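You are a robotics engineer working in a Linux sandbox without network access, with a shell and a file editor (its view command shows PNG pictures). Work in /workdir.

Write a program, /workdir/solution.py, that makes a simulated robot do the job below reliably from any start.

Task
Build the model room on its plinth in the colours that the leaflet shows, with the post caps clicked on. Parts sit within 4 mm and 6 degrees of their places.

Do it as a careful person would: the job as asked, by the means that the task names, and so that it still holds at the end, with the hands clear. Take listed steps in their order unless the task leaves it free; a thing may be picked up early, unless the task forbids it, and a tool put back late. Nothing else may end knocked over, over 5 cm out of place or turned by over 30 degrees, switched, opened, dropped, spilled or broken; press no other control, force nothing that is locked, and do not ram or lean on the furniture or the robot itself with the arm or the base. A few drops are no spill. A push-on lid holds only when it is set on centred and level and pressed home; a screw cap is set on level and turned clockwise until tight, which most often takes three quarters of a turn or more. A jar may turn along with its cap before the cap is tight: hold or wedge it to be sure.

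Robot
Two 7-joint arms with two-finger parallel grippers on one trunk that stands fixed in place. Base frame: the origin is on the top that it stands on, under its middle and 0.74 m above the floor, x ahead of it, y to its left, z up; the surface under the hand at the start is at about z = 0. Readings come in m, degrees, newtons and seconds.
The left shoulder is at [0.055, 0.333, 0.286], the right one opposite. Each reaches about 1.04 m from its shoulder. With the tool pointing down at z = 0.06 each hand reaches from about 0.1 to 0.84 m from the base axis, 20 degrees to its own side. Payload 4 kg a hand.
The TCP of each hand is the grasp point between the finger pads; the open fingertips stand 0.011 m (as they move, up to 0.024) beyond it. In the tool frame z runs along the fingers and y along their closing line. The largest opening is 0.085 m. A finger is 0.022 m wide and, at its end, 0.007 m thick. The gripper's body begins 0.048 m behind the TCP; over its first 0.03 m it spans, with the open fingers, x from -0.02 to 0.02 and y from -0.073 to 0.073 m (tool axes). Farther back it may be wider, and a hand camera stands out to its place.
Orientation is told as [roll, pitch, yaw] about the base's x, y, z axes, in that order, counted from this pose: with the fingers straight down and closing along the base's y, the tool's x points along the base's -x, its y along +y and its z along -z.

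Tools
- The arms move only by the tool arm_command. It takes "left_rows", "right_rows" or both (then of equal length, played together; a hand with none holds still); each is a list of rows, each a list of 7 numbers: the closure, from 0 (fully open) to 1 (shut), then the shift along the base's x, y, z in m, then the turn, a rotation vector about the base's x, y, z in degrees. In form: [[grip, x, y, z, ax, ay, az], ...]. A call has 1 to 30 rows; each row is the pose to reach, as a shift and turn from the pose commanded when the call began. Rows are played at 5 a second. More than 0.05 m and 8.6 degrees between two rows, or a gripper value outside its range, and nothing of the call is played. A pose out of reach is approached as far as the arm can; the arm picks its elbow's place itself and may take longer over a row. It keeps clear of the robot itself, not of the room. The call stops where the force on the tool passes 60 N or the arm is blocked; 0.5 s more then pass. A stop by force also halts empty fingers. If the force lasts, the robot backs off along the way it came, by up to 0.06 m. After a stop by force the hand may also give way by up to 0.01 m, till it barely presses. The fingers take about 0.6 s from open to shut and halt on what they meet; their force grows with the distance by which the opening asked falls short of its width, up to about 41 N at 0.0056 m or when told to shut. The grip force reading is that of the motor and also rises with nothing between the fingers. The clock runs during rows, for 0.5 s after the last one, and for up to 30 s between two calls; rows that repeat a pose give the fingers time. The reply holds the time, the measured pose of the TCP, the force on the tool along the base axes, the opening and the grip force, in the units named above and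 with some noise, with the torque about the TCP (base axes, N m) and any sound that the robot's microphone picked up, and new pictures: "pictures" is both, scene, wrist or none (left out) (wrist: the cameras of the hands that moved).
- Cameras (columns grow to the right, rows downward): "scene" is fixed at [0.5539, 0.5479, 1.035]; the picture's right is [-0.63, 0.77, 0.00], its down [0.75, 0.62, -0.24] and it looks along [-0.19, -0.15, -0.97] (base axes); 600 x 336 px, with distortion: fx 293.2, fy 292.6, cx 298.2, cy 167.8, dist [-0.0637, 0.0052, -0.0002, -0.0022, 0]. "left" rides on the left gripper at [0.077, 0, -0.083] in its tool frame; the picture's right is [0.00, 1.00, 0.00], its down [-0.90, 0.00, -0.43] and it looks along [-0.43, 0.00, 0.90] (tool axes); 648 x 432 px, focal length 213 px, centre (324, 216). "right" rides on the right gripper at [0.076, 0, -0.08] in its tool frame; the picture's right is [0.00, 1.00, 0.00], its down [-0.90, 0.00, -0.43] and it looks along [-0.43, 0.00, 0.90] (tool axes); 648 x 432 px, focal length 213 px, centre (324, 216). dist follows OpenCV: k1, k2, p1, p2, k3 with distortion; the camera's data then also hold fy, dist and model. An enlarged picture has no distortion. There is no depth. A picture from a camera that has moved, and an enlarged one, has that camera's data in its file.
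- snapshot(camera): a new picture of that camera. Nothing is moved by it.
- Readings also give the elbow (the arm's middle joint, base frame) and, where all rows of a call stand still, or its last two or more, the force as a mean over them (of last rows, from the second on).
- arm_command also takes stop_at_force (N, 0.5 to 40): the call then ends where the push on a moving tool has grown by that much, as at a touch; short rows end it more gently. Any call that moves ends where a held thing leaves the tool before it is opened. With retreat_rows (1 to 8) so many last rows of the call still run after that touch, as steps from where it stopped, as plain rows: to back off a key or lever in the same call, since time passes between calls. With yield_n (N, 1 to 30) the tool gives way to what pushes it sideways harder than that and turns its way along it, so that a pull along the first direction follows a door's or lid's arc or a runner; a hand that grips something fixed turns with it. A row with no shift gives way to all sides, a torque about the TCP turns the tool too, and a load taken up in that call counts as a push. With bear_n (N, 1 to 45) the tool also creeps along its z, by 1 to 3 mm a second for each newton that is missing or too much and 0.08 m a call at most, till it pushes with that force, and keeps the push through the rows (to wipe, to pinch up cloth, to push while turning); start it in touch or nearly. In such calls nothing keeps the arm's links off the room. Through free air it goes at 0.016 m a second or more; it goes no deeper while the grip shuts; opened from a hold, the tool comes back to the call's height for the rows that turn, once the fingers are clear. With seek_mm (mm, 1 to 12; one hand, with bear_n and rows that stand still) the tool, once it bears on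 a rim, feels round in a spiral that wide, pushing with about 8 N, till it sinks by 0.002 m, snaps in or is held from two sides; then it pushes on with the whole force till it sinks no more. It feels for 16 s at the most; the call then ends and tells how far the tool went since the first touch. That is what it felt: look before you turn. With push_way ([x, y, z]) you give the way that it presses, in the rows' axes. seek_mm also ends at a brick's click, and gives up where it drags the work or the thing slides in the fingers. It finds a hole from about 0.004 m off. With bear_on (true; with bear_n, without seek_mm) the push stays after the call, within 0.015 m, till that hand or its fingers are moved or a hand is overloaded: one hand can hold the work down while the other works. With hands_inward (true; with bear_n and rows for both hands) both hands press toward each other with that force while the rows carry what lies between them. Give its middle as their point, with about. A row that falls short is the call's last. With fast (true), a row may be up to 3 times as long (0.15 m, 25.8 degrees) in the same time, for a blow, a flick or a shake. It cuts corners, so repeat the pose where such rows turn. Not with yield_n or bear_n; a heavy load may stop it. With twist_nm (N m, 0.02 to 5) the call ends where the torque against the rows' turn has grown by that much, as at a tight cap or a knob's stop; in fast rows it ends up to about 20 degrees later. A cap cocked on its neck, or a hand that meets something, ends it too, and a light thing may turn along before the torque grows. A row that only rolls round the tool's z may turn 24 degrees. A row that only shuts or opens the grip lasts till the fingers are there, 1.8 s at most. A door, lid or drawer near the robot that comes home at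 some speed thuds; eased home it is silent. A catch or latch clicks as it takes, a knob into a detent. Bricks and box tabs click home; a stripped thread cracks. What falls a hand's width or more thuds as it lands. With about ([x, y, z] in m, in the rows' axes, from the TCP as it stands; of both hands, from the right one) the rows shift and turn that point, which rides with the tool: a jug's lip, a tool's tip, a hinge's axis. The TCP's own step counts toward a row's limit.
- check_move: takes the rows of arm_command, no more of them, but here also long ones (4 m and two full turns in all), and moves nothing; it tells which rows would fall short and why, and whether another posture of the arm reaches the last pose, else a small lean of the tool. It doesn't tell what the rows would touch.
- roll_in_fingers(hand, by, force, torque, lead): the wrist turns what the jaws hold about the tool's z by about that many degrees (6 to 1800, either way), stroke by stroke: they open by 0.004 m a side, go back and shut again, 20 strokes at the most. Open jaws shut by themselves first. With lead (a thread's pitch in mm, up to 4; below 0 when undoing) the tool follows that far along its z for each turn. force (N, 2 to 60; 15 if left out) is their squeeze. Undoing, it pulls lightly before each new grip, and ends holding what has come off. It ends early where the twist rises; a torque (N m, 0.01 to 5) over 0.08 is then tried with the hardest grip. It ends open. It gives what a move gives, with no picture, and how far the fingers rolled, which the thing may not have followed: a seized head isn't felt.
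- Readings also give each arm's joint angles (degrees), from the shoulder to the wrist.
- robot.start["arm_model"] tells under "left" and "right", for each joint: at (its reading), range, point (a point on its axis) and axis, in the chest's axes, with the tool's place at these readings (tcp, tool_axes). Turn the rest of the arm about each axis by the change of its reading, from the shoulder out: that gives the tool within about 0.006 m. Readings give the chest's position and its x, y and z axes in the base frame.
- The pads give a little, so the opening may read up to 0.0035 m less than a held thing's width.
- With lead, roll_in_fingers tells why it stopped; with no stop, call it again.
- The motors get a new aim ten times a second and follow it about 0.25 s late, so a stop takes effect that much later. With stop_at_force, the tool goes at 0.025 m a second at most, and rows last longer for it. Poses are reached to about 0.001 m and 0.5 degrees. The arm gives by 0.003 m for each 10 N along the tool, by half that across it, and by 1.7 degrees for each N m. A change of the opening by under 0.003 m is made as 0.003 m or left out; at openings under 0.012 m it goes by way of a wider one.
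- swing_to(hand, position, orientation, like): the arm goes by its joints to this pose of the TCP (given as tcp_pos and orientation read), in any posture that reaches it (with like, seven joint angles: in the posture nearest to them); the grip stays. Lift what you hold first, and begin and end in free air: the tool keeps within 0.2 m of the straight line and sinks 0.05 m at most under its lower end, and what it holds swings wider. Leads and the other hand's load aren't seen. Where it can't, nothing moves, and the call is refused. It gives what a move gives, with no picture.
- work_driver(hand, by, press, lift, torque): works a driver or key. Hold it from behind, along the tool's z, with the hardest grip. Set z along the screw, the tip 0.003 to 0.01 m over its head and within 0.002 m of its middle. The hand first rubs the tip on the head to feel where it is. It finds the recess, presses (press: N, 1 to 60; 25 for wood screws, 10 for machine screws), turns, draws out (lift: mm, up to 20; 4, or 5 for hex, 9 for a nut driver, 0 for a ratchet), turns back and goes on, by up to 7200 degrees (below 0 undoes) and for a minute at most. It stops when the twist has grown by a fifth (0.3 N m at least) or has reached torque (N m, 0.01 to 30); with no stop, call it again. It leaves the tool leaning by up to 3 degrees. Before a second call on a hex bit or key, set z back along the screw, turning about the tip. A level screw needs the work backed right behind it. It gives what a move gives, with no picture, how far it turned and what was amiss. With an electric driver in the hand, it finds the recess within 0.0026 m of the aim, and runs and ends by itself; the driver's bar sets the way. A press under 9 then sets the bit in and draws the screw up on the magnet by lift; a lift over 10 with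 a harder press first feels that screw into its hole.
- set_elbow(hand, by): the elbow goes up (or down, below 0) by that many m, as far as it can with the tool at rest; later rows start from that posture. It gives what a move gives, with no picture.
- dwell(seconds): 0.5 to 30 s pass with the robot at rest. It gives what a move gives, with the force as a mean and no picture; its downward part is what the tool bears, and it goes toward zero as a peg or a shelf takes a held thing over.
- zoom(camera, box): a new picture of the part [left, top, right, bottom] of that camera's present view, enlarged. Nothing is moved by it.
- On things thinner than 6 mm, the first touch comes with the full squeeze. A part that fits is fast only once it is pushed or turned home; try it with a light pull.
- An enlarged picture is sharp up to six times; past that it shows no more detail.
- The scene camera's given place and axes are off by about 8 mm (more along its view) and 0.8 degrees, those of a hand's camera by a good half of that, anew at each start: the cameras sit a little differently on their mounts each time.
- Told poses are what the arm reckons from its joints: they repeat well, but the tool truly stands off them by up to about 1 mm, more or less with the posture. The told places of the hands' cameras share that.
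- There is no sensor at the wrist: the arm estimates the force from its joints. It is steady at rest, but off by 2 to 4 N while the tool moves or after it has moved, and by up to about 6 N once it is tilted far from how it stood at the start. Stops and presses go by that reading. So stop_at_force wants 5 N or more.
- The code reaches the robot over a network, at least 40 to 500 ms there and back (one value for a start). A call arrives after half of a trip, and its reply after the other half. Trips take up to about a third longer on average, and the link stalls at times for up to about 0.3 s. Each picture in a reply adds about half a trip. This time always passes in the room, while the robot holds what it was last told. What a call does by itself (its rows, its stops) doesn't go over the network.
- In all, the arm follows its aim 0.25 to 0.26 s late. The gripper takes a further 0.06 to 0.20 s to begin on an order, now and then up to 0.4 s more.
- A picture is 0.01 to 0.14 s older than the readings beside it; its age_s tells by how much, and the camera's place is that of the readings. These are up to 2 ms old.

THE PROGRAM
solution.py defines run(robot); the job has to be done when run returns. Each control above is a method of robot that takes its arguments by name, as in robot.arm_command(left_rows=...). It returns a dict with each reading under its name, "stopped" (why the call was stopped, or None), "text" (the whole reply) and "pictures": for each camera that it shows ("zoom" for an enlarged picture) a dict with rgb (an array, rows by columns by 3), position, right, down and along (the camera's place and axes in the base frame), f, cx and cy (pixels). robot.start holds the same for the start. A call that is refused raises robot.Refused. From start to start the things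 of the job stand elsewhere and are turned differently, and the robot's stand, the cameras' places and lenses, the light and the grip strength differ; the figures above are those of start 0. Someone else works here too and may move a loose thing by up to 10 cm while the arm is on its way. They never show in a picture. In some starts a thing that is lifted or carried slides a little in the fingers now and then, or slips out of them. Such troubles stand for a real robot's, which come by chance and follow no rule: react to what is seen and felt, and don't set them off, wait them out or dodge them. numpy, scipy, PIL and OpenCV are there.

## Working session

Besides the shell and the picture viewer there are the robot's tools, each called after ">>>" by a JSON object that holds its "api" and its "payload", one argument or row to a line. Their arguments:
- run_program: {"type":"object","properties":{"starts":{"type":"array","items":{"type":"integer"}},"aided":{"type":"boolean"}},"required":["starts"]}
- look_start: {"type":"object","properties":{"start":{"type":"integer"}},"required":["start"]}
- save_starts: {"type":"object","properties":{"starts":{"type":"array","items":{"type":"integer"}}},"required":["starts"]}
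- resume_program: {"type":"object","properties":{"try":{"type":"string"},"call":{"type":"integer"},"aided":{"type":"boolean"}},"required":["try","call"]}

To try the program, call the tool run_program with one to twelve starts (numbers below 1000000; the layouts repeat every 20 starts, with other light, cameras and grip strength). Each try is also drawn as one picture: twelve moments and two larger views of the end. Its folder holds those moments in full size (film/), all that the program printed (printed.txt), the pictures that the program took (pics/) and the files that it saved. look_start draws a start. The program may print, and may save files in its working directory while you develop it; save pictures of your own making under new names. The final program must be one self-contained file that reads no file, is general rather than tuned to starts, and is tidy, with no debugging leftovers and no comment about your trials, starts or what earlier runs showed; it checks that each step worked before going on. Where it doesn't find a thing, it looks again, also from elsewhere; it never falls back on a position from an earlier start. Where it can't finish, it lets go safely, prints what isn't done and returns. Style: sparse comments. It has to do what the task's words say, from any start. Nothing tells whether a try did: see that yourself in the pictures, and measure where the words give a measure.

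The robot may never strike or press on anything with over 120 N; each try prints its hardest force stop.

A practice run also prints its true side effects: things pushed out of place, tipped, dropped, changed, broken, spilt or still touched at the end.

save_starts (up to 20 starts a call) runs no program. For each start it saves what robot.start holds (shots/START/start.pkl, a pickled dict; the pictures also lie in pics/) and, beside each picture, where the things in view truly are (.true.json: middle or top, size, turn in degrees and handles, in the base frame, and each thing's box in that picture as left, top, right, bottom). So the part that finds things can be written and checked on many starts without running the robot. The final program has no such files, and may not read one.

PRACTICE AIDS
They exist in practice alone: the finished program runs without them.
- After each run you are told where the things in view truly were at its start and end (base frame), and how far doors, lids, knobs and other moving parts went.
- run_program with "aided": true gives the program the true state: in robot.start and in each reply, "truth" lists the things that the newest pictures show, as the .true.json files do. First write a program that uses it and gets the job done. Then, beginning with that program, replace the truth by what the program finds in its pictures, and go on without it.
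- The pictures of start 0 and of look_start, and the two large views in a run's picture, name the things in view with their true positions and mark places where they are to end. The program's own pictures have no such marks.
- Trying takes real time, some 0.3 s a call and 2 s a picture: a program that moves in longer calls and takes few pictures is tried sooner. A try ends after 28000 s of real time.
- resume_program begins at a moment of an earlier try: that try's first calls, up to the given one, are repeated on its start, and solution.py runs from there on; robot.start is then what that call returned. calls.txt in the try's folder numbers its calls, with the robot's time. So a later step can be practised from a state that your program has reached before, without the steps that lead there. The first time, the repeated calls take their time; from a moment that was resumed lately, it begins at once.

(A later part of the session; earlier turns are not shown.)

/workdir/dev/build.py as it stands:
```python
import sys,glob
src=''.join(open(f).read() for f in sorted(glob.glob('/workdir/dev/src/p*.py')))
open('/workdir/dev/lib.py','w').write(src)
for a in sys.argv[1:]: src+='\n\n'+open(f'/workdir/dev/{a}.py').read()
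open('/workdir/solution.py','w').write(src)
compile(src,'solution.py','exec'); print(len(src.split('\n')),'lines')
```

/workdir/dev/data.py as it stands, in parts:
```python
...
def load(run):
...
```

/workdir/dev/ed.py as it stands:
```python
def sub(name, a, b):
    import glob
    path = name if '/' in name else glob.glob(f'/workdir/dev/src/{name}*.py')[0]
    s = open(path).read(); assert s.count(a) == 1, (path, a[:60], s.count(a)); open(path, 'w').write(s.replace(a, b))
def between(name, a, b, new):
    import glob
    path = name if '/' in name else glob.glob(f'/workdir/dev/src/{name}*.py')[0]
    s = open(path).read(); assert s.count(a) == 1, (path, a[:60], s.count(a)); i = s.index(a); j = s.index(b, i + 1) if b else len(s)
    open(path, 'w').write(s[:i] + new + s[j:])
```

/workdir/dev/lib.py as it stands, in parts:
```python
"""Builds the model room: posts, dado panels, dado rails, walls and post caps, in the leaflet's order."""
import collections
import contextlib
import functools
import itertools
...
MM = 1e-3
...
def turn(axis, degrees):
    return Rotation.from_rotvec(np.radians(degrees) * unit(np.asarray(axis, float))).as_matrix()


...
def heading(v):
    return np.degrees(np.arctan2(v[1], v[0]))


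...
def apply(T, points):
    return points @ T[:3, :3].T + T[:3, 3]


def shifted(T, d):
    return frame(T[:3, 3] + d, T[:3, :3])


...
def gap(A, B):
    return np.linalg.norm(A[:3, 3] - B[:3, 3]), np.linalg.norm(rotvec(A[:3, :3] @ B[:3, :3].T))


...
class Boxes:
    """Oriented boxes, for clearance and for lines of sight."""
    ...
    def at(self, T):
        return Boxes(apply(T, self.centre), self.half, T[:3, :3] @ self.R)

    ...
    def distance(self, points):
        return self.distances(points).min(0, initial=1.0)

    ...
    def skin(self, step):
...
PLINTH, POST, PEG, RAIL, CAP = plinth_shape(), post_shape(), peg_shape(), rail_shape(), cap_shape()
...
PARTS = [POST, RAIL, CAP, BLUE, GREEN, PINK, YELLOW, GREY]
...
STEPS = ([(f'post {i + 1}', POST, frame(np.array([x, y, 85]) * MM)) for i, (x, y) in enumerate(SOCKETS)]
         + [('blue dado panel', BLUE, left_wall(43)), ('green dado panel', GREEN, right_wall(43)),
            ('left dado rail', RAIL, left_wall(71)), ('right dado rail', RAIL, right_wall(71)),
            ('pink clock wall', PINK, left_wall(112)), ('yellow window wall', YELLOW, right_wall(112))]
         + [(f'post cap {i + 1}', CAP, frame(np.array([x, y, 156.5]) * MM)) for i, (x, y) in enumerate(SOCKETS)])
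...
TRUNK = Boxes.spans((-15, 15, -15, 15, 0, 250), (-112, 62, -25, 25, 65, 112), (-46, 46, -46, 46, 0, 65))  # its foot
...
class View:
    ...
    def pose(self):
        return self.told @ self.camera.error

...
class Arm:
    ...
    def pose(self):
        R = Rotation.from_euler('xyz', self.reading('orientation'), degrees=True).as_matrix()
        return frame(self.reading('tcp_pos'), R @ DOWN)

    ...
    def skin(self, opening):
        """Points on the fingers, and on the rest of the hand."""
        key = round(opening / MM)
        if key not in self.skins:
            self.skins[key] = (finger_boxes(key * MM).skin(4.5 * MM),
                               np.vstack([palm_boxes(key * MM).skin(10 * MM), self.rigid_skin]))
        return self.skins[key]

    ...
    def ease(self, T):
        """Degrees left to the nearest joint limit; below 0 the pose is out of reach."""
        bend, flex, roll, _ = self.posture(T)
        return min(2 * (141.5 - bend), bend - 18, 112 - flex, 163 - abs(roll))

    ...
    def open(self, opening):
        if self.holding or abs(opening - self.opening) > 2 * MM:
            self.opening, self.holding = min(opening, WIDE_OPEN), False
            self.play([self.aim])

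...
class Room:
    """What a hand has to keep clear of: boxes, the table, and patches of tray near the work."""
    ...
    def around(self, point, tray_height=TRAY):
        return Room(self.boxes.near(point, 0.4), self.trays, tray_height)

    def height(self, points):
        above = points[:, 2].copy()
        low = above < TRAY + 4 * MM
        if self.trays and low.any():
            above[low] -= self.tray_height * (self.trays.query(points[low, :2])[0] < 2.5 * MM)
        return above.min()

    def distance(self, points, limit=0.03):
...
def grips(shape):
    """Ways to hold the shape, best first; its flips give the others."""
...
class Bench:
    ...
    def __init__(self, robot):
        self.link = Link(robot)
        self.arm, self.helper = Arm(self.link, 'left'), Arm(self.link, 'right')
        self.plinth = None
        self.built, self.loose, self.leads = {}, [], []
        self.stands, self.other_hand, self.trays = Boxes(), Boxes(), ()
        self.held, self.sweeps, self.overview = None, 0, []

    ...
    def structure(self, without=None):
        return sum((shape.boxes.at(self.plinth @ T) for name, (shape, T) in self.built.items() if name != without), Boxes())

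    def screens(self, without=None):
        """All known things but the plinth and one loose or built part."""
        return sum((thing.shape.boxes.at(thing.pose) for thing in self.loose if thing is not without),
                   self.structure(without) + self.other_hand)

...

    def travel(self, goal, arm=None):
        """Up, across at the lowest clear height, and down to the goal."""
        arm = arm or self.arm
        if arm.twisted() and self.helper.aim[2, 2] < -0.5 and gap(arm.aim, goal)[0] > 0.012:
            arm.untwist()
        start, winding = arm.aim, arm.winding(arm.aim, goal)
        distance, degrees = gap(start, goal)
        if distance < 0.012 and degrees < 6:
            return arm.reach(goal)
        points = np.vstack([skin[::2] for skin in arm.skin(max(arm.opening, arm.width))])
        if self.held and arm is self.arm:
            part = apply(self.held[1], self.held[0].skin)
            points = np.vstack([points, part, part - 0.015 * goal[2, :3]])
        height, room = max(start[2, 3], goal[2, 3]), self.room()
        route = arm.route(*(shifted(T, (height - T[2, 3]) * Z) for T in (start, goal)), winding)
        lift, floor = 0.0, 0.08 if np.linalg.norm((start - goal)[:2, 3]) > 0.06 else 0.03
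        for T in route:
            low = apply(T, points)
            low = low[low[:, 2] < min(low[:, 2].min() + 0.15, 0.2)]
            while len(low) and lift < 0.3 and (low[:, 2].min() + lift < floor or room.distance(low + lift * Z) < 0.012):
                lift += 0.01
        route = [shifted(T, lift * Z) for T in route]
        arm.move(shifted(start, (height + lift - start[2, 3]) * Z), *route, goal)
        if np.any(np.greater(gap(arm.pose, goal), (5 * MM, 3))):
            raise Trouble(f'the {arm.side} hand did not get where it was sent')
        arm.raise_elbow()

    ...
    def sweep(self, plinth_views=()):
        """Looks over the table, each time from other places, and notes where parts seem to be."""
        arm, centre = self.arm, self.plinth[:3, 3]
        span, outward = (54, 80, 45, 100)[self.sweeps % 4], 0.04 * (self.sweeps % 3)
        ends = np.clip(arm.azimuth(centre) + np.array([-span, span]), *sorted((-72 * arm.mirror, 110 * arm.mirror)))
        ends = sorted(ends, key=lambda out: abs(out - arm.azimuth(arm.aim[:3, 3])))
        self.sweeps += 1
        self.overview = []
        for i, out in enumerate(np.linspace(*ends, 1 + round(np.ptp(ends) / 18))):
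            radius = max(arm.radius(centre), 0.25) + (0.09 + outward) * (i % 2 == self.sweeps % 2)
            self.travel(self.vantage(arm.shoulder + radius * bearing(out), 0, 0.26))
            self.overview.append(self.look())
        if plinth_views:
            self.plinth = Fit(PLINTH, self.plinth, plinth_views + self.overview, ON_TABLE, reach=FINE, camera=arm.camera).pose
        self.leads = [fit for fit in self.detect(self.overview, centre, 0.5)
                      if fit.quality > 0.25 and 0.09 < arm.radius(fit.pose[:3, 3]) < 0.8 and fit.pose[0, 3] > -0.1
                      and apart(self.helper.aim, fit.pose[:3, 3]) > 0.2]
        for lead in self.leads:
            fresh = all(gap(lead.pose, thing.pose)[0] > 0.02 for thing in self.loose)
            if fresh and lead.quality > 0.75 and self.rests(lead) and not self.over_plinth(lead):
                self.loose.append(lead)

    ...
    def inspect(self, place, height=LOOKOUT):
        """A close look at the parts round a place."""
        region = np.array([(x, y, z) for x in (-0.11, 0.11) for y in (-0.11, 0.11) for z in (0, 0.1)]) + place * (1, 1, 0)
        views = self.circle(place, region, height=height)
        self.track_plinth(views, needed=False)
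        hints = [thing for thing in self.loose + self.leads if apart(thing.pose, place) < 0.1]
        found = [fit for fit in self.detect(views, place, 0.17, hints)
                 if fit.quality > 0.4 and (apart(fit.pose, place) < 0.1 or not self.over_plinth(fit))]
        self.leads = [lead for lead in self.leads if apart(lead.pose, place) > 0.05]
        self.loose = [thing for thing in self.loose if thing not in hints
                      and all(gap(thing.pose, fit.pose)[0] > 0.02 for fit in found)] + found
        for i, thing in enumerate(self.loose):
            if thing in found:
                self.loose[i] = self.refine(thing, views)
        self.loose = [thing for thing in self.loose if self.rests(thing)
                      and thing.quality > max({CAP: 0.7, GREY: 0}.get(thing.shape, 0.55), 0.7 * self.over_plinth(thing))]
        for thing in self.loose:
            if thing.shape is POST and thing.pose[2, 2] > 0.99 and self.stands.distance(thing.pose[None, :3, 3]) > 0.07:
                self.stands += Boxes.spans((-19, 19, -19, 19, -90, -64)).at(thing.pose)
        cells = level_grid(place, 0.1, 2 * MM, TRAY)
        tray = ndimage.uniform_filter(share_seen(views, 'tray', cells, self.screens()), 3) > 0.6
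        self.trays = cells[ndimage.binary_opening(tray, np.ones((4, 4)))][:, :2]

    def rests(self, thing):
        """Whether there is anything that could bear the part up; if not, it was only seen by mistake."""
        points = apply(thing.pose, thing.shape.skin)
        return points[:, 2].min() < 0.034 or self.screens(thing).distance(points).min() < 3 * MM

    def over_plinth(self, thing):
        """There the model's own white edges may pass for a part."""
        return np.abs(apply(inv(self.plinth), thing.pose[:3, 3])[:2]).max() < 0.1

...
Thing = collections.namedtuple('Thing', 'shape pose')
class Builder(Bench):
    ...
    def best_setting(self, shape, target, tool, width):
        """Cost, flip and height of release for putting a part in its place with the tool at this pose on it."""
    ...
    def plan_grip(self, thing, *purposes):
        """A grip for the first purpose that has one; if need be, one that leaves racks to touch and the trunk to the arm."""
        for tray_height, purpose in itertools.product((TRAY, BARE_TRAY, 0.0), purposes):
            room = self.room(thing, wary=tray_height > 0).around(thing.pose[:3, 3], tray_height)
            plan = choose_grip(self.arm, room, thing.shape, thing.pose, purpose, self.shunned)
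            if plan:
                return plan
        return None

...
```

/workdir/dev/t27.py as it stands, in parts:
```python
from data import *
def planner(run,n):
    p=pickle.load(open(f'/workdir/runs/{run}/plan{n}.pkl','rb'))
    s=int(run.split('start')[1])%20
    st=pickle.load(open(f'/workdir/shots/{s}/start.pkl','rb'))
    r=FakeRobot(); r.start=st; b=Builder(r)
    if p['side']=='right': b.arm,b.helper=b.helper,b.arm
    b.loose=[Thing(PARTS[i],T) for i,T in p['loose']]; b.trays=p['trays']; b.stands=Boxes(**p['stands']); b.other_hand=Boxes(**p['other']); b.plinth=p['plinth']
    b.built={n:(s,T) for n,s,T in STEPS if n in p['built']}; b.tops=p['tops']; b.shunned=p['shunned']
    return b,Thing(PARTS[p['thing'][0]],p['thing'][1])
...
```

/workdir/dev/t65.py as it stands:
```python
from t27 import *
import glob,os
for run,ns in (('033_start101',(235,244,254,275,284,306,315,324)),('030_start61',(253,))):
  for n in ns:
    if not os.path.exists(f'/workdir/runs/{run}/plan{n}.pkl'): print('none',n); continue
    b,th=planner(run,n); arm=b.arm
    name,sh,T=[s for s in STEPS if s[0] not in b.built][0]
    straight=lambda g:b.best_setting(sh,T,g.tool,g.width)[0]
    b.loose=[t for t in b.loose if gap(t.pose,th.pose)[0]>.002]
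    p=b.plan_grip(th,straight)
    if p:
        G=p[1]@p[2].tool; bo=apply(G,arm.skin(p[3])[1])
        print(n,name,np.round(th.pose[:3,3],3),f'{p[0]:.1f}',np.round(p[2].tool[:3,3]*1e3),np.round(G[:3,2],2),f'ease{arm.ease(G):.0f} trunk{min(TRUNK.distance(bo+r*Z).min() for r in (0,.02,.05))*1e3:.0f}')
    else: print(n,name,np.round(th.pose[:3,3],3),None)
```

```bash
cd /workdir && python3 - <<'EOF'
import pickle,numpy as np
st=pickle.load(open('shots/1/start.pkl','rb'))
print(st['arm_model']['left']['range'])
EOF
head -3 runs/033_start101/moves.txt; for r in runs/029_start21 runs/029_start41 runs/033_start81 runs/033_start101 runs/030_start61 runs/022_start1; do echo $r; python3 - $r <<'EOF'
import sys,re,numpy as np
J=[]
for l in open(sys.argv[1]+'/moves.txt'):
    m=re.findall(r'\[([^\]]*)\]',l)
    for s in m:
        v=s.replace(',',' ').split()
        if len(v)==7:
            try: J.append([float(x) for x in v])
            except: pass
J=np.array(J)
print(J.shape, J.min(0) if len(J) else '', J.max(0) if len(J) else '')
EOF
done; ls runs/033_start101 | head -20; ls runs/033_start101/*.pkl
```

```text
[[-175.0, 175.0], [-126.0, 126.0], [-175.0, 175.0], [2.0, 145.0], [-175.0, 175.0], [-117.0, 117.0], [-175.0, 175.0]]
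[1] arm r  (359.8,-330.5,329.9) F (0.3,1.2,2.4) w 0.0851   J(22,-2,21,104,1,78,120)
[2] arm l  (260.4,419.7,269.9) F (1.5,2.1,-1.5) w 0.0851   J(-5,-11,16,123,3,67,-95)
[4] arm l  (262.4,415.8,205.2) F (-0.5,-0.2,-0.8) w 0.0851   J(-12,-4,10,132,1,53,-136)
runs/029_start21
(1, 7) [ 15.           0.           0.          99.20526081   0.
  81.49969391 -60.15354455] [ 15.           0.           0.          99.20526081   0.
  81.49969391 -60.15354455]
runs/029_start41
(1, 7) [15.          0.          0.         99.19034944  0.         87.17910253
 73.09485467] [15.          0.          0.         99.19034944  0.         87.17910253
 73.09485467]
runs/033_start81
(0,)  
runs/033_start101
(0,)  
runs/030_start61
(1, 7) [ 15.           0.           0.          99.20578965   0.
  81.23547755 -36.79690152] [ 15.           0.           0.          99.20578965   0.
  81.23547755 -36.79690152]
runs/022_start1
(0,)  
calls.txt
film
film.png
log.txt
meta.pkl
moves.txt
o0035_insp.jpg
o0037_insp.jpg
o0039_insp.jpg
o0041_insp.jpg
o0043_insp.jpg
o0046_insp.jpg
o0048_insp.jpg
o0050_insp.jpg
o0052_insp.jpg
o0054_insp.jpg
o0056_insp.jpg
o0058_insp.jpg
o0060_insp.jpg
o0062_insp.jpg
runs/033_start101/meta.pkl
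runs/033_start101/plan235.pkl
runs/033_start101/plan244.pkl
runs/033_start101/plan254.pkl
runs/033_start101/plan275.pkl
runs/033_start101/plan284.pkl
runs/033_start101/plan306.pkl
runs/033_start101/plan315.pkl
runs/033_start101/plan324.pkl
```

>>> {"api": "look_start", "payload": {
  "start": 101
}}

```text
time: 0.0
left_tcp_pos: [0.4334, 0.5652, 0.2588]
left_orientation: [0.0, 0.0, 0.0]
left_wrist_force: [0.0, 0.0, 0.0]
left_wrist_torque: [0.0, 0.0, 0.0]
left_grip_width: 0.0851
left_grip_force: 0.0
left_joint angles: [-12.8, 21.4, 27.7, 91.1, -10.4, 70.1, -137.6]
left_elbow: [0.211, 0.371, 0.6767]
right_tcp_pos: [0.3727, 0.0516, 0.2898]
right_orientation: [0.1, 0.0, 0.0]
right_wrist_force: [0.0, 0.0, 0.0]
right_wrist_torque: [0.0, 0.0, 0.0]
right_grip_width: 0.0851
right_grip_force: 0.0
right_joint angles: [51.3, 26.1, 1.4, 75.7, -0.7, 78.1, 130.1]
right_elbow: [0.18, -0.1891, 0.6641]
chest position: [-0.0002, -0.0003, 0.2858]
chest axes: [[1.0, 0.0004, 0.0], [-0.0004, 1.0, 0.0], [0.0, 0.0, 1.0]]
pictures: runs/035_start101/pics/000_scene.png, runs/035_start101/pics/000_right.png, runs/035_start101/pics/000_left.png
```

View /workdir/runs/035_start101/pics/000_scene.png

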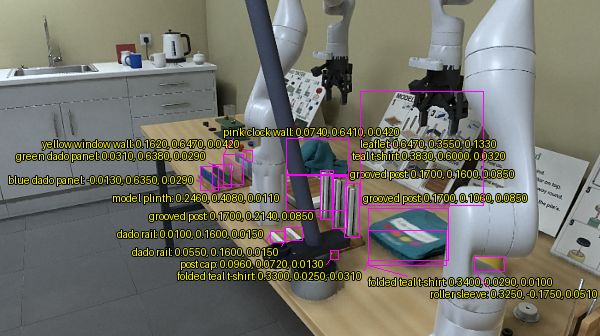

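```bash
cd /workdir && for r in runs/029_start21 runs/029_start41 runs/033_start81 runs/033_start101 runs/030_start61; do echo $r; python3 - $r <<'EOF'
import sys,re,numpy as np
J=[]
for l in open(sys.argv[1]+'/moves.txt'):
    m=re.search(r'J\(([^)]*)\)',l)
    if m and ' l ' in l: J.append([float(x) for x in m.group(1).split(',')])
J=np.array(J)
print(J.shape, J.min(0), J.max(0))
EOF
grep -i "rail" $r/log.txt | grep -i -E "grip|plan" | cut -c1-220 | head -6; done
```

```text
runs/029_start21
(411, 7) [-104.  -54. -109.   72.  -42.   14. -137.] [ 92.  58.  96. 140.  53.  93. 152.]
[307]  pick rail/whi q1.10 s0.89 n329 (54.9,159.4,15.7)y89.9t0.0 true(55,160,15)y-90t0 grip(7,0,22) pitch20 cost2.0 open28
[348]  pick rail/whi q1.06 s0.88 n336 (10.3,159.4,16.2)y-89.8t0.0 true(11,160,15)y-90t0 grip(-8,0,22) pitch20 cost1.7 open28
runs/029_start41
(437, 7) [-148.  -45. -152.   78.  -54.   14. -134.] [ 91.  55. 110. 140.  48. 103. 143.]
[418]  pick rail/whi q1.15 s0.93 n326 (55.4,160.1,15.0)y-89.9t0.0 true(55,160,15)y-90t0 grip(-8,0,22) pitch20 cost1.7 open28
[455]  pick rail/whi q1.13 s0.92 n342 (10.4,160.2,15.5)y-89.9t0.0 true(10,160,15)y-90t0 grip(-8,0,22) pitch20 cost1.7 open28
runs/033_start81
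(359, 7) [ -83.  -45.  -87.   71.  -43.   13. -160.] [116.  46.  99. 140.  59.  80. 145.]
[232]  pick rail/whi q1.14 s0.91 n355 (54.3,160.0,16.0)y90.1t0.0 true(55,160,15)y-90t0 grip(7,0,22) pitch20 cost2.0 open28
[278]  pick rail/whi q1.10 s0.93 n365 (8.9,160.2,15.3)y90.1t0.0 true(10,160,15)y-90t0 grip(7,0,22) pitch20 cost2.0 open28
runs/033_start101
(225, 7) [ -83.  -49.  -61.   70.  -47.   14. -136.] [ 95.  51.  77. 140.  34.  83. 151.]
[263]  pick rail/whi q0.85 s0.68 n286 (553.5,212.8,2.3)y-92.1t90.0 true(55,160,15)y-90t0 grip(-45,-24,0) pitch90 cost3.8 open30
[293]  pick rail/whi q0.75 s0.66 n299 (584.6,209.6,6.4)y92.1t90.0 true(55,160,15)y-90t0 grip(-41,-21,0) pitch90 cost2.7 open22
[333]  pick rail/whi q0.74 s0.67 n266 (605.9,209.0,5.4)y-85.0t90.0 true(55,160,15)y-90t0 grip(45,-21,0) pitch90 cost2.6 open30
[343]  pick rail/whi q0.78 s0.64 n183 (606.3,314.2,2.9)y93.5t90.0 true(55,160,15)y-90t0 grip(-18,-23,0) pitch90 cost2.3 open30
runs/030_start61
(227, 7) [ -86.  -54.  -61.   70.  -51.   15. -142.] [109.  46.  92. 140.  42.  93. 152.]
```

```bash
cd /workdir/dev; cat > t66.py <<'EOF'
from t27 import *
for run,n in (('033_start101',254),('033_start101',235),('030_start61',253)):
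    b,th=planner(run,n); arm=b.arm
    print(run,n,np.round(th.pose[:3,3],4),np.round(th.pose[:3,:3],2).tolist(),'sh',np.round(arm.shoulder,3),'plinth',np.round(b.plinth[:3,3],3),round(heading(b.plinth[:3,0])))
    print([(t.shape.kind,np.round(t.pose[:3,3],3).tolist()) for t in b.loose])
    name,sh,T=[s for s in STEPS if s[0] not in b.built][0]
    room=b.room(th,wary=False).around(th.pose[:3,3],0)
    for g in grips(sh)[:90]:
        for f in sh.flips:
            G=th.pose@f@g.tool
            if G[2,2]<-.5 and abs(G[2,1])<.8 and G[1,2]>.1 and not g.across and arm.ease(G)>-4:
                fi,bo=(apply(G,p) for p in arm.skin(g.width+8*MM))
                print(np.round(g.tool[:3,3]*1e3),np.round(G[:3,2],2),np.round(G[:3,0],1),f'c{g.cost:.1f} ease{arm.ease(G):.0f},{arm.ease(shifted(G,.1*Z)):.0f} h{room.height(fi)*1e3:.1f} fi{room.distance(fi)*1e3:.0f} bo{min(room.distance(bo+r*Z) for r in (0,.02,.05))*1e3:.0f} tr{TRUNK.distance(bo).min()*1e3:.0f} after{b.best_setting(sh,T,g.tool,g.width)[0]:.1f}')
EOF
python3 t66.py | cut -c1-330 | head -70
```

```text
033_start101 254 [0.0104 0.1593 0.0146] [[-0.0, -1.0, -0.0], [1.0, -0.0, 0.0], [-0.0, -0.0, 1.0]] sh [0.06  0.33  0.286] plinth [ 0.358  0.38  -0.   ] 178
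[('wall', [0.162, 0.647, 0.043]), ('post', [0.561, 0.32, -0.001]), ('rail', [0.564, 0.503, 0.004]), ('rail', [0.562, 0.432, 0.007]), ('rail', [0.553, 0.214, 0.002]), ('rail', [0.587, 0.276, 0.057]), ('rail', [0.647, 0.026, 0.016]), ('post', [0.575, 0.254, 0.048]), ('wall', [0.019, 0.004, 0.092]), ('wall', [0.075, 0.641, 0.042]),
[-12.   0.  15.] [-0.    0.64 -0.77] [ 0.  -0.8 -0.6] c0.2 ease46,42 h3.8 fi17 bo-3 tr-27 afterinf
[-10.   0.  16.] [-0.    0.53 -0.85] [ 0.  -0.8 -0.5] c0.3 ease32,38 h4.6 fi17 bo-3 tr-14 after3.3
[-5.  0. 19.] [-0.    0.26 -0.97] [ 0.  -1.  -0.3] c0.3 ease1,13 h7.0 fi17 bo-3 tr4 after0.5
[-7.  0. 18.] [-0.    0.34 -0.94] [ 0.  -0.9 -0.3] c0.3 ease10,21 h6.3 fi17 bo-3 tr-4 after1.0
[-8.  0. 17.] [-0.    0.42 -0.91] [ 0.  -0.9 -0.4] c0.3 ease19,28 h5.5 fi17 bo-3 tr-11 after1.9
[ 3.  0. 15.] [-0.    0.64 -0.77] [ 0.  -0.8 -0.6] c0.4 ease40,43 h3.8 fi17 bo-3 tr-21 after3.8
[-13.   0.  16.] [-0.    0.64 -0.77] [ 0.  -0.8 -0.6] c0.5 ease46,42 h4.9 fi17 bo-3 tr-28 afterinf
[ 5.  0. 16.] [-0.    0.53 -0.85] [ 0.  -0.8 -0.5] c0.6 ease26,32 h4.6 fi17 bo-3 tr-13 after2.5
[ 2.  0. 16.] [-0.    0.64 -0.77] [ 0.  -0.8 -0.6] c0.6 ease40,43 h4.9 fi17 bo-3 tr-22 after3.8
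033_start101 235 [0.0555 0.1594 0.0146] [[-0.0, -1.0, -0.0], [1.0, -0.0, 0.0], [-0.0, -0.0, 1.0]] sh [0.06  0.33  0.286] plinth [ 0.358  0.38  -0.   ] 178
[('wall', [0.162, 0.647, 0.043]), ('post', [0.561, 0.32, -0.001]), ('rail', [0.564, 0.503, 0.004]), ('rail', [0.562, 0.432, 0.007]), ('rail', [0.553, 0.214, 0.002]), ('rail', [0.587, 0.276, 0.057]), ('rail', [0.647, 0.026, 0.016]), ('post', [0.575, 0.254, 0.048]), ('wall', [0.019, 0.004, 0.092]), ('wall', [0.075, 0.641, 0.042]),
[-12.   0.  15.] [-0.    0.64 -0.77] [ 0.  -0.8 -0.6] c0.2 ease44,42 h3.8 fi15 bo-3 tr-20 afterinf
[-10.   0.  16.] [-0.    0.53 -0.85] [ 0.  -0.8 -0.5] c0.3 ease30,36 h4.7 fi15 bo-3 tr-11 after3.3
[-5.  0. 19.] [-0.    0.26 -0.97] [ 0.  -1.  -0.3] c0.3 ease-1,12 h7.1 fi15 bo0 tr4 after0.5
[-7.  0. 18.] [-0.    0.34 -0.94] [ 0.  -0.9 -0.3] c0.3 ease9,19 h6.3 fi15 bo-2 tr-4 after1.0
[-8.  0. 17.] [-0.    0.42 -0.91] [ 0.  -0.9 -0.4] c0.3 ease18,26 h5.6 fi15 bo-3 tr-11 after1.9
[ 3.  0. 15.] [-0.    0.64 -0.77] [ 0.  -0.8 -0.6] c0.4 ease39,42 h3.8 fi15 bo-3 tr-20 after3.8
[-13.   0.  16.] [-0.    0.64 -0.77] [ 0.  -0.8 -0.6] c0.5 ease45,42 h5.0 fi15 bo-3 tr-20 afterinf
[ 5.  0. 16.] [-0.    0.53 -0.85] [ 0.  -0.8 -0.5] c0.6 ease25,31 h4.7 fi15 bo-3 tr-6 after2.5
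[ 2.  0. 16.] [-0.    0.64 -0.77] [ 0.  -0.8 -0.6] c0.6 ease39,42 h5.0 fi15 bo-3 tr-19 after3.8
030_start61 253 [0.0098 0.1606 0.0155] [[0.0, -1.0, -0.0], [1.0, 0.0, 0.0], [-0.0, -0.0, 1.0]] sh [0.06  0.33  0.286] plinth [ 0.364  0.379 -0.   ] 178
[('rail', [0.646, 0.006, 0.016]), ('rail', [0.553, 0.212, 0.004]), ('rail', [0.557, 0.315, 0.004]), ('rail', [0.564, 0.503, 0.004]), ('rail', [0.56, 0.397, 0.002]), ('post', [0.569, 0.506, 0.001]), ('post', [0.017, 0.316, 0.08]), ('wall', [0.163, 0.647, 0.041]), ('wall', [0.075, 0.641, 0.042]), ('cap', [0.11, 0.216, 0.016]), ('c
[-12.   0.  15.] [ 0.    0.64 -0.77] [-0.  -0.8 -0.6] c0.2 ease45,42 h4.8 fi16 bo12 tr-25 afterinf
[-10.   0.  16.] [ 0.    0.53 -0.85] [-0.  -0.8 -0.5] c0.3 ease31,37 h5.6 fi16 bo16 tr-14 after3.3
[-5.  0. 19.] [ 0.    0.26 -0.97] [-0.  -1.  -0.3] c0.3 ease1,13 h8.0 fi16 bo24 tr5 after0.5
[-7.  0. 18.] [ 0.    0.34 -0.94] [-0.  -0.9 -0.3] c0.3 ease10,20 h7.2 fi16 bo22 tr-3 after1.0
[-8.  0. 17.] [ 0.    0.42 -0.91] [-0.  -0.9 -0.4] c0.3 ease19,28 h6.5 fi16 bo19 tr-10 after1.9
[ 3.  0. 15.] [ 0.    0.64 -0.77] [-0.  -0.8 -0.6] c0.4 ease40,43 h4.8 fi16 bo12 tr-20 after3.8
[-13.   0.  16.] [ 0.    0.64 -0.77] [-0.  -0.8 -0.6] c0.5 ease45,42 h5.9 fi16 bo13 tr-26 afterinf
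[ 5.  0. 16.] [ 0.    0.53 -0.85] [-0.  -0.8 -0.5] c0.6 ease26,32 h5.6 fi16 bo16 tr-12 after2.5
[ 2.  0. 16.] [ 0.    0.64 -0.77] [-0.  -0.8 -0.6] c0.6 ease40,43 h5.9 fi16 bo13 tr-20 after3.8
```

```bash
cd /workdir; grep -n "wall/gre" runs/033_start101/log.txt | cut -c1-140 | tail -8; echo; grep -E "^\[2(2|3)[0-9]\]" runs/033_start101/log.txt | cut -c1-150 | head -40; sed -n 1,140p dev/debug.py | cut -c1-200
```

```text
[221]  find_in_place -> off(0.0,-0.2,0.3)t0.4 seat(352.4,306.6,42.8) true(352,307,43)y178t0
[227]  press_home -> -0.0 clicks0 true(352,307,43)y178t0
[227]  measure_pegs -> (-72.3,72.0) (72.2,72.2) (-72.0,-71.9)
[227] do =========== left dado rail t=490 cpu=89
[235]  inspect -> 
[235]  !! do Trouble('the hand has no room to take the rail')
[238] do =========== left dado rail t=520 cpu=98
import time as _time, traceback as _tb, pickle as _pk
_log, _moves = open('log.txt', 'w'), open('moves.txt', 'w')
_S = dict(n=0, truth=[], job=None, depth=0)
_NAMES = {'model plinth': PLINTH, 'grooved post': POST, 'green dado panel': GREEN, 'blue dado panel': BLUE, 'dado rail': RAIL,
          'yellow window wall': YELLOW, 'pink clock wall': PINK, 'post cap': CAP, 'grey window wall': GREY}
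def _say(*a):
    print(f"[{_S['n']}]" + ' ' * _S['depth'], *a, file=_log, flush=True)
def _v(p, k=1e3, d=1):
    return '(' + ','.join(f'{x * k:.{d}f}' for x in np.ravel(p)) + ')'
def _true(shape, p):
    ts = [t for t in _S['truth'] if _NAMES.get(t['name']) is shape]
    if not ts: return ''
    off = np.array([0, 0, .005 if shape is POST else -.011 if shape is PLINTH else 0])
    t = min(ts, key=lambda t: np.linalg.norm(t['centre'] + off - p))
    return f" true{_v(t['centre'] + off, d=0)}y{t['yaw']:.0f}t{t['tilt']}"
def _fit(f):
    return (f"{f.shape.kind[:4]}/{f.shape.colour[:3]} q{f.quality:.2f} s{f.score:.2f} n{f.count} {_v(f.pose[:3, 3])}"
            f"y{heading(f.pose[:3, 0]):.1f}t{angle(f.pose[:3, 2], Z):.1f}" + _true(f.shape, f.pose[:3, 3]))
def _short(t):
    t = str(t or '')
    return 'TOUCH' if 'as much as was asked' in t else t.split('): ')[-1][:70]
_call = Link.call
def _logged_call(self, tool, **k):
    _S['n'] += 1
    r = _call(self, tool, **k)
    if r.get('truth'): _S['truth'] = r['truth']
    if 'left_tcp_pos' in r:
        side = 'right' if 'right_rows' in k or k.get('hand') == 'right' else 'left'
        extra = {a: b for a, b in k.items() if not a.endswith('rows') and a not in ('pictures', 'push_way')}
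        line = (tool[:3], side[0], ' '.join(f'{a[:4]}={b}' for a, b in extra.items()), _v(r[side + '_tcp_pos']), 'F', _v(r[side + '_wrist_force'], 1), 'w', r[side + '_grip_width'],
                _short(r['stopped']), r.get('heard') or '')
        joints = _v(r[side + '_joint angles'], 1, 0)
        print(f"[{_S['n']}]", *line, 'J' + joints, file=_moves, flush=True)
        if r.get('heard') or (r['stopped'] and _short(r['stopped']) != 'TOUCH'):
            _say(' >', *line)
    return r
Link.call = _logged_call
def _wrap(cls, name, before=None, after=None):
    old = getattr(cls, name)
    def new(self, *a, **k):
        if before: _say(name, before(self, *a, **k))
        _S['depth'] += 1
        try:
            r = old(self, *a, **k)
        except Trouble as e:
            if not getattr(e, 'told', 0): _say('!!', name, repr(e)); e.told = 1
            raise
        finally:
            _S['depth'] -= 1
        if after: _say(name, '->', after(self, r, *a, **k))
        return r
    setattr(cls, name, new)
_init = View.__init__
def _view_init(self, *a, **k):
    _init(self, *a, **k); self.n = _S['n']
View.__init__ = _view_init
def _draw(tag, views, fits, screens=None):
    for v in views:
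        im = v.rgb[..., ::-1].copy()
        for sh, pose in fits:
            _, _, px, _, _, ends = visible_edges(sh, pose, v, screens or Boxes())
            for p, e in zip(px, ends):
                cv2.circle(im, tuple(int(x * 16) for x in p), 14, (0, 0, 255) if e else (255, 128, 0), -1, cv2.LINE_AA, 4)
        cv2.imwrite(f'o{v.n:04d}_{tag}.jpg', im)
_circle = Bench.circle
def _kept_circle(self, *a, **k):
    _S['views'] = _circle(self, *a, **k); return _S['views']
Bench.circle = _kept_circle
def _after_inspect(self, r, place, *a):
    _draw('insp', _S['views'], [(t.shape, t.pose) for t in self.loose])
    return ''.join('\n       ' + _fit(t) for t in self.loose if np.linalg.norm((t.pose[:3, 3] - place)[:2]) < .09)
def _after_hold(self, fit, views, height=None):
    _draw('hold', views, [(fit.shape, fit.pose), (PLINTH, self.plinth)])
    return _fit(fit) + ' hold' + _v(self.held[1][:3, 3]) + _v(rotvec(self.held[1][:3, :3] @ DOWN), 1)
_look = Bench.look
_meta = []
def _logged_look(self, points=None, arm=None):
    v = _look(self, points, arm); arm = arm or self.arm
    _meta.append(dict(n=_S['n'], side=arm.side, tool=arm.pose, width=arm.width, truth=_S['truth'], error=arm.camera.error.copy(), balance=arm.camera.balance,
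                      plinth=self.plinth, built=list(self.built), held=self.held and (PARTS.index(self.held[0]), self.held[1])))
    return v
Bench.look = _logged_look
def _after_find(s, pose, name, shape, target, views):
    _draw('chk', views, [(shape, s.plinth @ (target if pose is None else pose))])
    return ('NONE' if pose is None else 'off' + _v((pose - target)[:3, 3]) + f't{angle(pose[:3, 2], Z):.1f}') + ' seat' + _v((s.plinth @ target)[:3, 3]) + _true(shape, (s.plinth @ target)[:3, 3])
def _held_true(s):
    return _true(s.held[0], (s.arm.pose @ s.held[1])[:3, 3]) if s.held else ''
_wrap(Bench, 'set_up', None, lambda s, r: f"{s.arm.side} plinth{_v(s.plinth[:3, 3])}y{heading(s.plinth[:3, 0]):.1f}{_true(PLINTH, s.plinth[:3, 3])} cam{_v(twist(s.arm.camera.error)[:3])}{_v(twist(s.ar
_wrap(Bench, 'sweep', None, lambda s, r, *a: ' '.join(f"{f.shape.kind[:4]}/{f.shape.colour[:2]}{f.quality:.2f}{_v(f.pose[:2, 3], d=0)}" for f in s.leads))
_wrap(Arm, 'untwist', lambda s: f"{s.side} {s.reading('joint angles')}", lambda s, r: s.reading('joint angles'))
_wrap(Bench, 'inspect', None, _after_inspect)
_wrap(Bench, 'find_plinth', lambda s: '', lambda s, r: _v(s.plinth[:3, 3]) + _true(PLINTH, s.plinth[:3, 3]))
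_wrap(Builder, 'pick', lambda s, t, pose, g, o, *a: f"{_fit(t) if hasattr(t, 'quality') else _v(pose[:3, 3]) + _true(t.shape, pose[:3, 3])} grip{_v(g.tool[:3, 3], d=0)} pitch{angle(g.tool[:3, 2], -Z):
_wrap(Builder, 'drag', lambda s, T, shift, f: f'{_v(T[:3, 3])} pitch{angle(T[:3, 2], -Z):.0f} by{_v(shift)}')
for _n in ('hand_over', 'take_back', 'set_down'):
    _wrap(Builder, _n, lambda s, *a: '', lambda s, *a: f'w{s.arm.width} {s.helper.width}')
_wrap(Builder, 'put_aside', lambda s, a: a.side, lambda s, r, a: _v(s.lost))
def _score(s, r):
    ts = _S['truth']; pl = [t for t in ts if t['name'] == 'model plinth']
    if not pl: return ''
    P = frame(np.array(pl[0]['centre']) - (0, 0, .011), turn(Z, pl[0]['yaw'])); out = []
    for name, sh, T in STEPS:
        p = apply(P, T[:3, 3]) - (sh is POST) * .005 * Z
        c = [t for t in ts if _NAMES.get(t['name']) is sh]
        t = min(c, key=lambda t: np.linalg.norm(t['centre'] - p)) if c else None
        out.append(f"{np.linalg.norm(t['centre'] - p) * 1e3:.1f}/{t['tilt']}" if t else '?')
    return f"SCORE t={s.link.now['time']:.0f} " + ' '.join(out)
_wrap(Builder, 'check', lambda s: '===========', _score)
_plan = Builder.plan_grip
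def _logged_plan(self, thing, *a):
    r = _plan(self, thing, *a)
    P = lambda t: (PARTS.index(t.shape), t.pose)
    _pk.dump(dict(thing=P(thing), loose=[P(t) for t in self.loose if t is not thing], trays=self.trays, stands=vars(self.stands), other=vars(self.other_hand), plinth=self.plinth,
                  built=list(self.built), tops=self.tops, shunned=self.shunned, side=self.arm.side), open(f"plan{_S['n']}.pkl", 'wb')) if not r or r[0] > 8 else 0
    return r
Builder.plan_grip = _logged_plan
_wrap(Builder, 'measure_hold', None, _after_hold)
_wrap(Builder, 'measure_pegs', None, lambda s, r, names, *a: ' '.join(_v(s.tops[n][:2]) for n in names))
for _n in ('plant', 'slide_in', 'set_on'):
    _wrap(Builder, _n, None, lambda s, r, target, flip, *a: f'{r} tcp{_v(s.arm.pose[:3, 3])} seat{_v(s.tool_poses(target, flip)[0][:3, 3])} {a}' + _held_true(s))
_wrap(Builder, 'find_in_place', None, _after_find)
_wrap(Builder, 'press_home', None, lambda s, r, sh, target, pose: f'{r * 1e3:.1f} clicks{s.link.clicks}' + _true(sh, (s.plinth @ target)[:3, 3]))
_wrap(Builder, 'do', lambda s, name, *a: f"=========== {name} t={s.link.now['time']:.0f} cpu={_time.process_time():.0f}")
_run = run
def run(robot):
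    _S['truth'] = robot.start.get('truth') or []
    try:
        _run(robot)
    except Exception:
        _say(_tb.format_exc()[-1500:]); print('failed')
    _pk.dump(_meta, open('meta.pkl', 'wb'))
```

```bash
cd /workdir; cat > dev/t67.py <<'EOF'
import re,glob,numpy as np,collections
real=collections.defaultdict(list); ph=collections.defaultdict(list)
for f in glob.glob('/workdir/runs/0[23][0389]_start*/log.txt'):
    for l in open(f):
        m=re.match(r'\s+(\w+)/(\w+) q([\d.]+) s([\d.]+) n(\d+) \(([^)]*)\)y\S+( true\(([^)]*)\))?',l)
        if m:
            p=np.array(eval(m.group(6))); t=np.array(eval(m.group(8))) if m.group(8) else p+99
            k=m.group(1)+'/'+m.group(2)
            (real if np.linalg.norm(p-t)<12 else ph)[k].append(float(m.group(3)))
for k in sorted(set(real)|set(ph)):
    r,p=np.array(real[k]),np.array(ph[k])
    print(k,len(r),np.round(np.percentile(r,[0,2,10,50]),2) if len(r) else '', '| phantom',len(p),np.round(np.percentile(p,[50,90,100]),2) if len(p) else '')
EOF
python3 dev/t67.py; grep -n "TRUNK" dev/src/*.py | cut -c1-200
```

```text
cap/gol 604 [0.87 0.96 1.01 1.1 ] | phantom 0 
dado/blu 56 [0.81 0.83 0.96 1.03] | phantom 0 
dado/gre 101 [0.81 0.9  0.94 1.  ] | phantom 0 
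post/whi 236 [0.59 0.78 0.87 0.96] | phantom 6 [0.57 0.6  0.62]
rail/whi 187 [0.57 0.89 1.02 1.11] | phantom 30 [0.74 0.85 0.96]
wall/pin 142 [0.93 0.96 0.98 1.03] | phantom 0 
wall/yel 90 [0.85 0.88 0.91 0.98] | phantom 0 
dev/src/p2_parts.py:182:TRUNK = Boxes.spans((-15, 15, -15, 15, 0, 250), (-112, 62, -25, 25, 65, 112), (-46, 46, -46, 46, 0, 65))  # its foot
dev/src/p6_job.py:54:        boxes = self.stands + TRUNK if wary else Boxes()
```

```bash
cd /workdir/dev && cat > e66.py <<'EOF'
from ed import *
between('p6', "    def screens(self", "    def travel(self", '''    def screens(self, without=None, quality=0.0):
        """All known things but the plinth and one loose or built part."""
        return sum((thing.shape.boxes.at(thing.pose) for thing in self.loose if thing is not without and thing.quality > quality),
                   self.structure(without) + self.other_hand)

    def room(self, without=None, wary=True):
        boxes = self.columns + self.stands + TRUNK if wary else self.columns
        if self.plinth is not None:
            boxes = boxes + PLINTH.boxes.at(self.plinth) + self.screens(without, 0.0 if wary else 0.8)
        return Room(boxes, cKDTree(self.trays) if len(self.trays) else None)

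''')
sub('p6', """        self.plinth = None
        self.built, self.loose, self.leads = {}, [], []
""", """        self.columns = sum((Boxes(arm.shoulder * (1, 1, 0.5), (0.06, 0.025, 0.2), turn(Z, a))
                            for arm in (self.arm, self.helper) for a in range(0, 180, 45)), Boxes())
        self.plinth = None
        self.built, self.loose, self.leads = {}, [], []
""")
between('p6', "    def rests(self", "    def over_plinth", '''    def plausible(self, thing):
        """Whether the part is outside the robot and has anything to bear it up; if not, it was only seen by mistake."""
        points = apply(thing.pose, thing.shape.skin)
        borne = points[:, 2].min() < 0.034 or self.screens(thing).distance(points).min() < 3 * MM
        return borne and (self.columns + TRUNK).distance(thing.pose[None, :3, 3]) > 0

''')
sub('p6', "lead.quality > 0.75 and self.rests(lead)", "lead.quality > 0.75 and self.plausible(lead)")
sub('p6', "if self.rests(thing)", "if self.plausible(thing)")
sub('p7', """if need be, one that leaves racks to touch and the trunk to the arm.""", """if need be, one that leaves it to touch to find what is in the way.""")
sub('/workdir/dev/t27.py', "b.loose=[Thing(PARTS[i],T) for i,T in p['loose']]", "b.loose=[QT(PARTS[i],T,1.0) for i,T in p['loose']]")
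sub('/workdir/dev/t27.py', "def planner(run,n):", "import collections\nQT=collections.namedtuple('QT','shape pose quality')\ndef planner(run,n):")
sub('/workdir/dev/t65.py', "if gap(t.pose,th.pose)[0]>.002]", "if gap(t.pose,th.pose)[0]>.002]\n    b.loose=[t for t in b.loose if b.plausible(t)]")
EOF
python3 e66.py && cd .. && python3 dev/build.py && grep -n "rests(" dev/src/*.py dev/debug.py; grep -n "class Boxes" -A48 dev/src/p1*.py; cd dev; python3 t65.py
```

```text
2064 lines
130:class Boxes:
131-    """Oriented boxes, for clearance and for lines of sight."""
132-
133-    def __init__(self, centre=(), half=(), R=None):
134-        self.centre = np.reshape(centre, (-1, 3)).astype(float)
135-        self.half = np.reshape(half, (-1, 3)).astype(float)
136-        self.R = np.tile(np.eye(3), (len(self.half), 1, 1)) if R is None else np.reshape(R, (-1, 3, 3))
137-
138-    @staticmethod
139-    def spans(*rows):
140-        """Each row is x0, x1, y0, y1, z0, z1 in mm."""
141-        a = np.array(rows, float).reshape(-1, 3, 2) * MM
142-        return Boxes(a.mean(2), np.abs(a[:, :, 1] - a[:, :, 0]) / 2)
143-
144-    @staticmethod
145-    def bar(a, b, wide, thick):
146-        a, b = np.array(a, float) * MM, np.array(b, float) * MM
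147-        return Boxes((a + b) / 2, (wide * MM / 2, thick * MM / 2, np.linalg.norm(b - a) / 2), swing(Z, b - a))
148-
149-    def __add__(self, other):
150-        return Boxes(np.vstack([self.centre, other.centre]), np.vstack([self.half, other.half]),
151-                     np.vstack([self.R, other.R]))
152-
153-    def at(self, T):
154-        return Boxes(apply(T, self.centre), self.half, T[:3, :3] @ self.R)
155-
156-    def grown(self, by):
157-        return Boxes(self.centre, self.half + by, self.R)
158-
159-    def near(self, point, radius):
160-        keep = self.distances(point[None])[:, 0] < radius
161-        return Boxes(self.centre[keep], self.half[keep], self.R[keep])
162-
163-    def corners(self):
164-        return (CORNERS * self.half[:, None]) @ self.R.transpose(0, 2, 1) + self.centre[:, None]
165-
166-    def local(self, points):
167-        return points[None] @ self.R - self.centre[:, None] @ self.R
168-
169-    def distances(self, points):
170-        q = np.abs(self.local(points)) - self.half[:, None]
171-        out = np.maximum(q, 0)
172-        deepest = np.maximum(np.maximum(q[..., 0], q[..., 1]), q[..., 2])
173-        return np.sqrt(np.einsum('ijk,ijk->ij', out, out)) + np.minimum(deepest, 0)
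174-
175-    def distance(self, points):
176-        return self.distances(points).min(0, initial=1.0)
177-
178-    def hides(self, eye, points, reach=1.0):
235 left dado rail [0.055 0.159 0.015] 5.9 [ 6.  0. 24.] [-0.    0.34 -0.94] ease4 trunk9
244 left dado rail [0.056 0.159 0.015] 6.0 [ 6.  0. 24.] [-0.    0.34 -0.94] ease4 trunk9
254 left dado rail [0.01  0.159 0.015] 5.7 [ 6.  0. 24.] [-0.    0.34 -0.94] ease6 trunk9
275 left dado rail [0.01  0.159 0.014] 5.7 [ 6.  0. 24.] [-0.    0.34 -0.94] ease6 trunk9
284 left dado rail [0.055 0.159 0.015] 5.9 [ 6.  0. 24.] [-0.    0.34 -0.94] ease4 trunk9
306 left dado rail [0.055 0.159 0.015] 6.0 [ 6.  0. 24.] [-0.    0.34 -0.94] ease4 trunk9
315 left dado rail [0.01  0.159 0.015] 5.7 [ 6.  0. 24.] [-0.    0.34 -0.94] ease6 trunk9
324 left dado rail [0.056 0.159 0.015] 5.9 [ 6.  0. 24.] [-0.    0.34 -0.94] ease4 trunk9
253 left dado rail [0.01  0.161 0.016] 5.0 [ 7.  0. 22.] [ 0.    0.34 -0.94] ease5 trunk10
```

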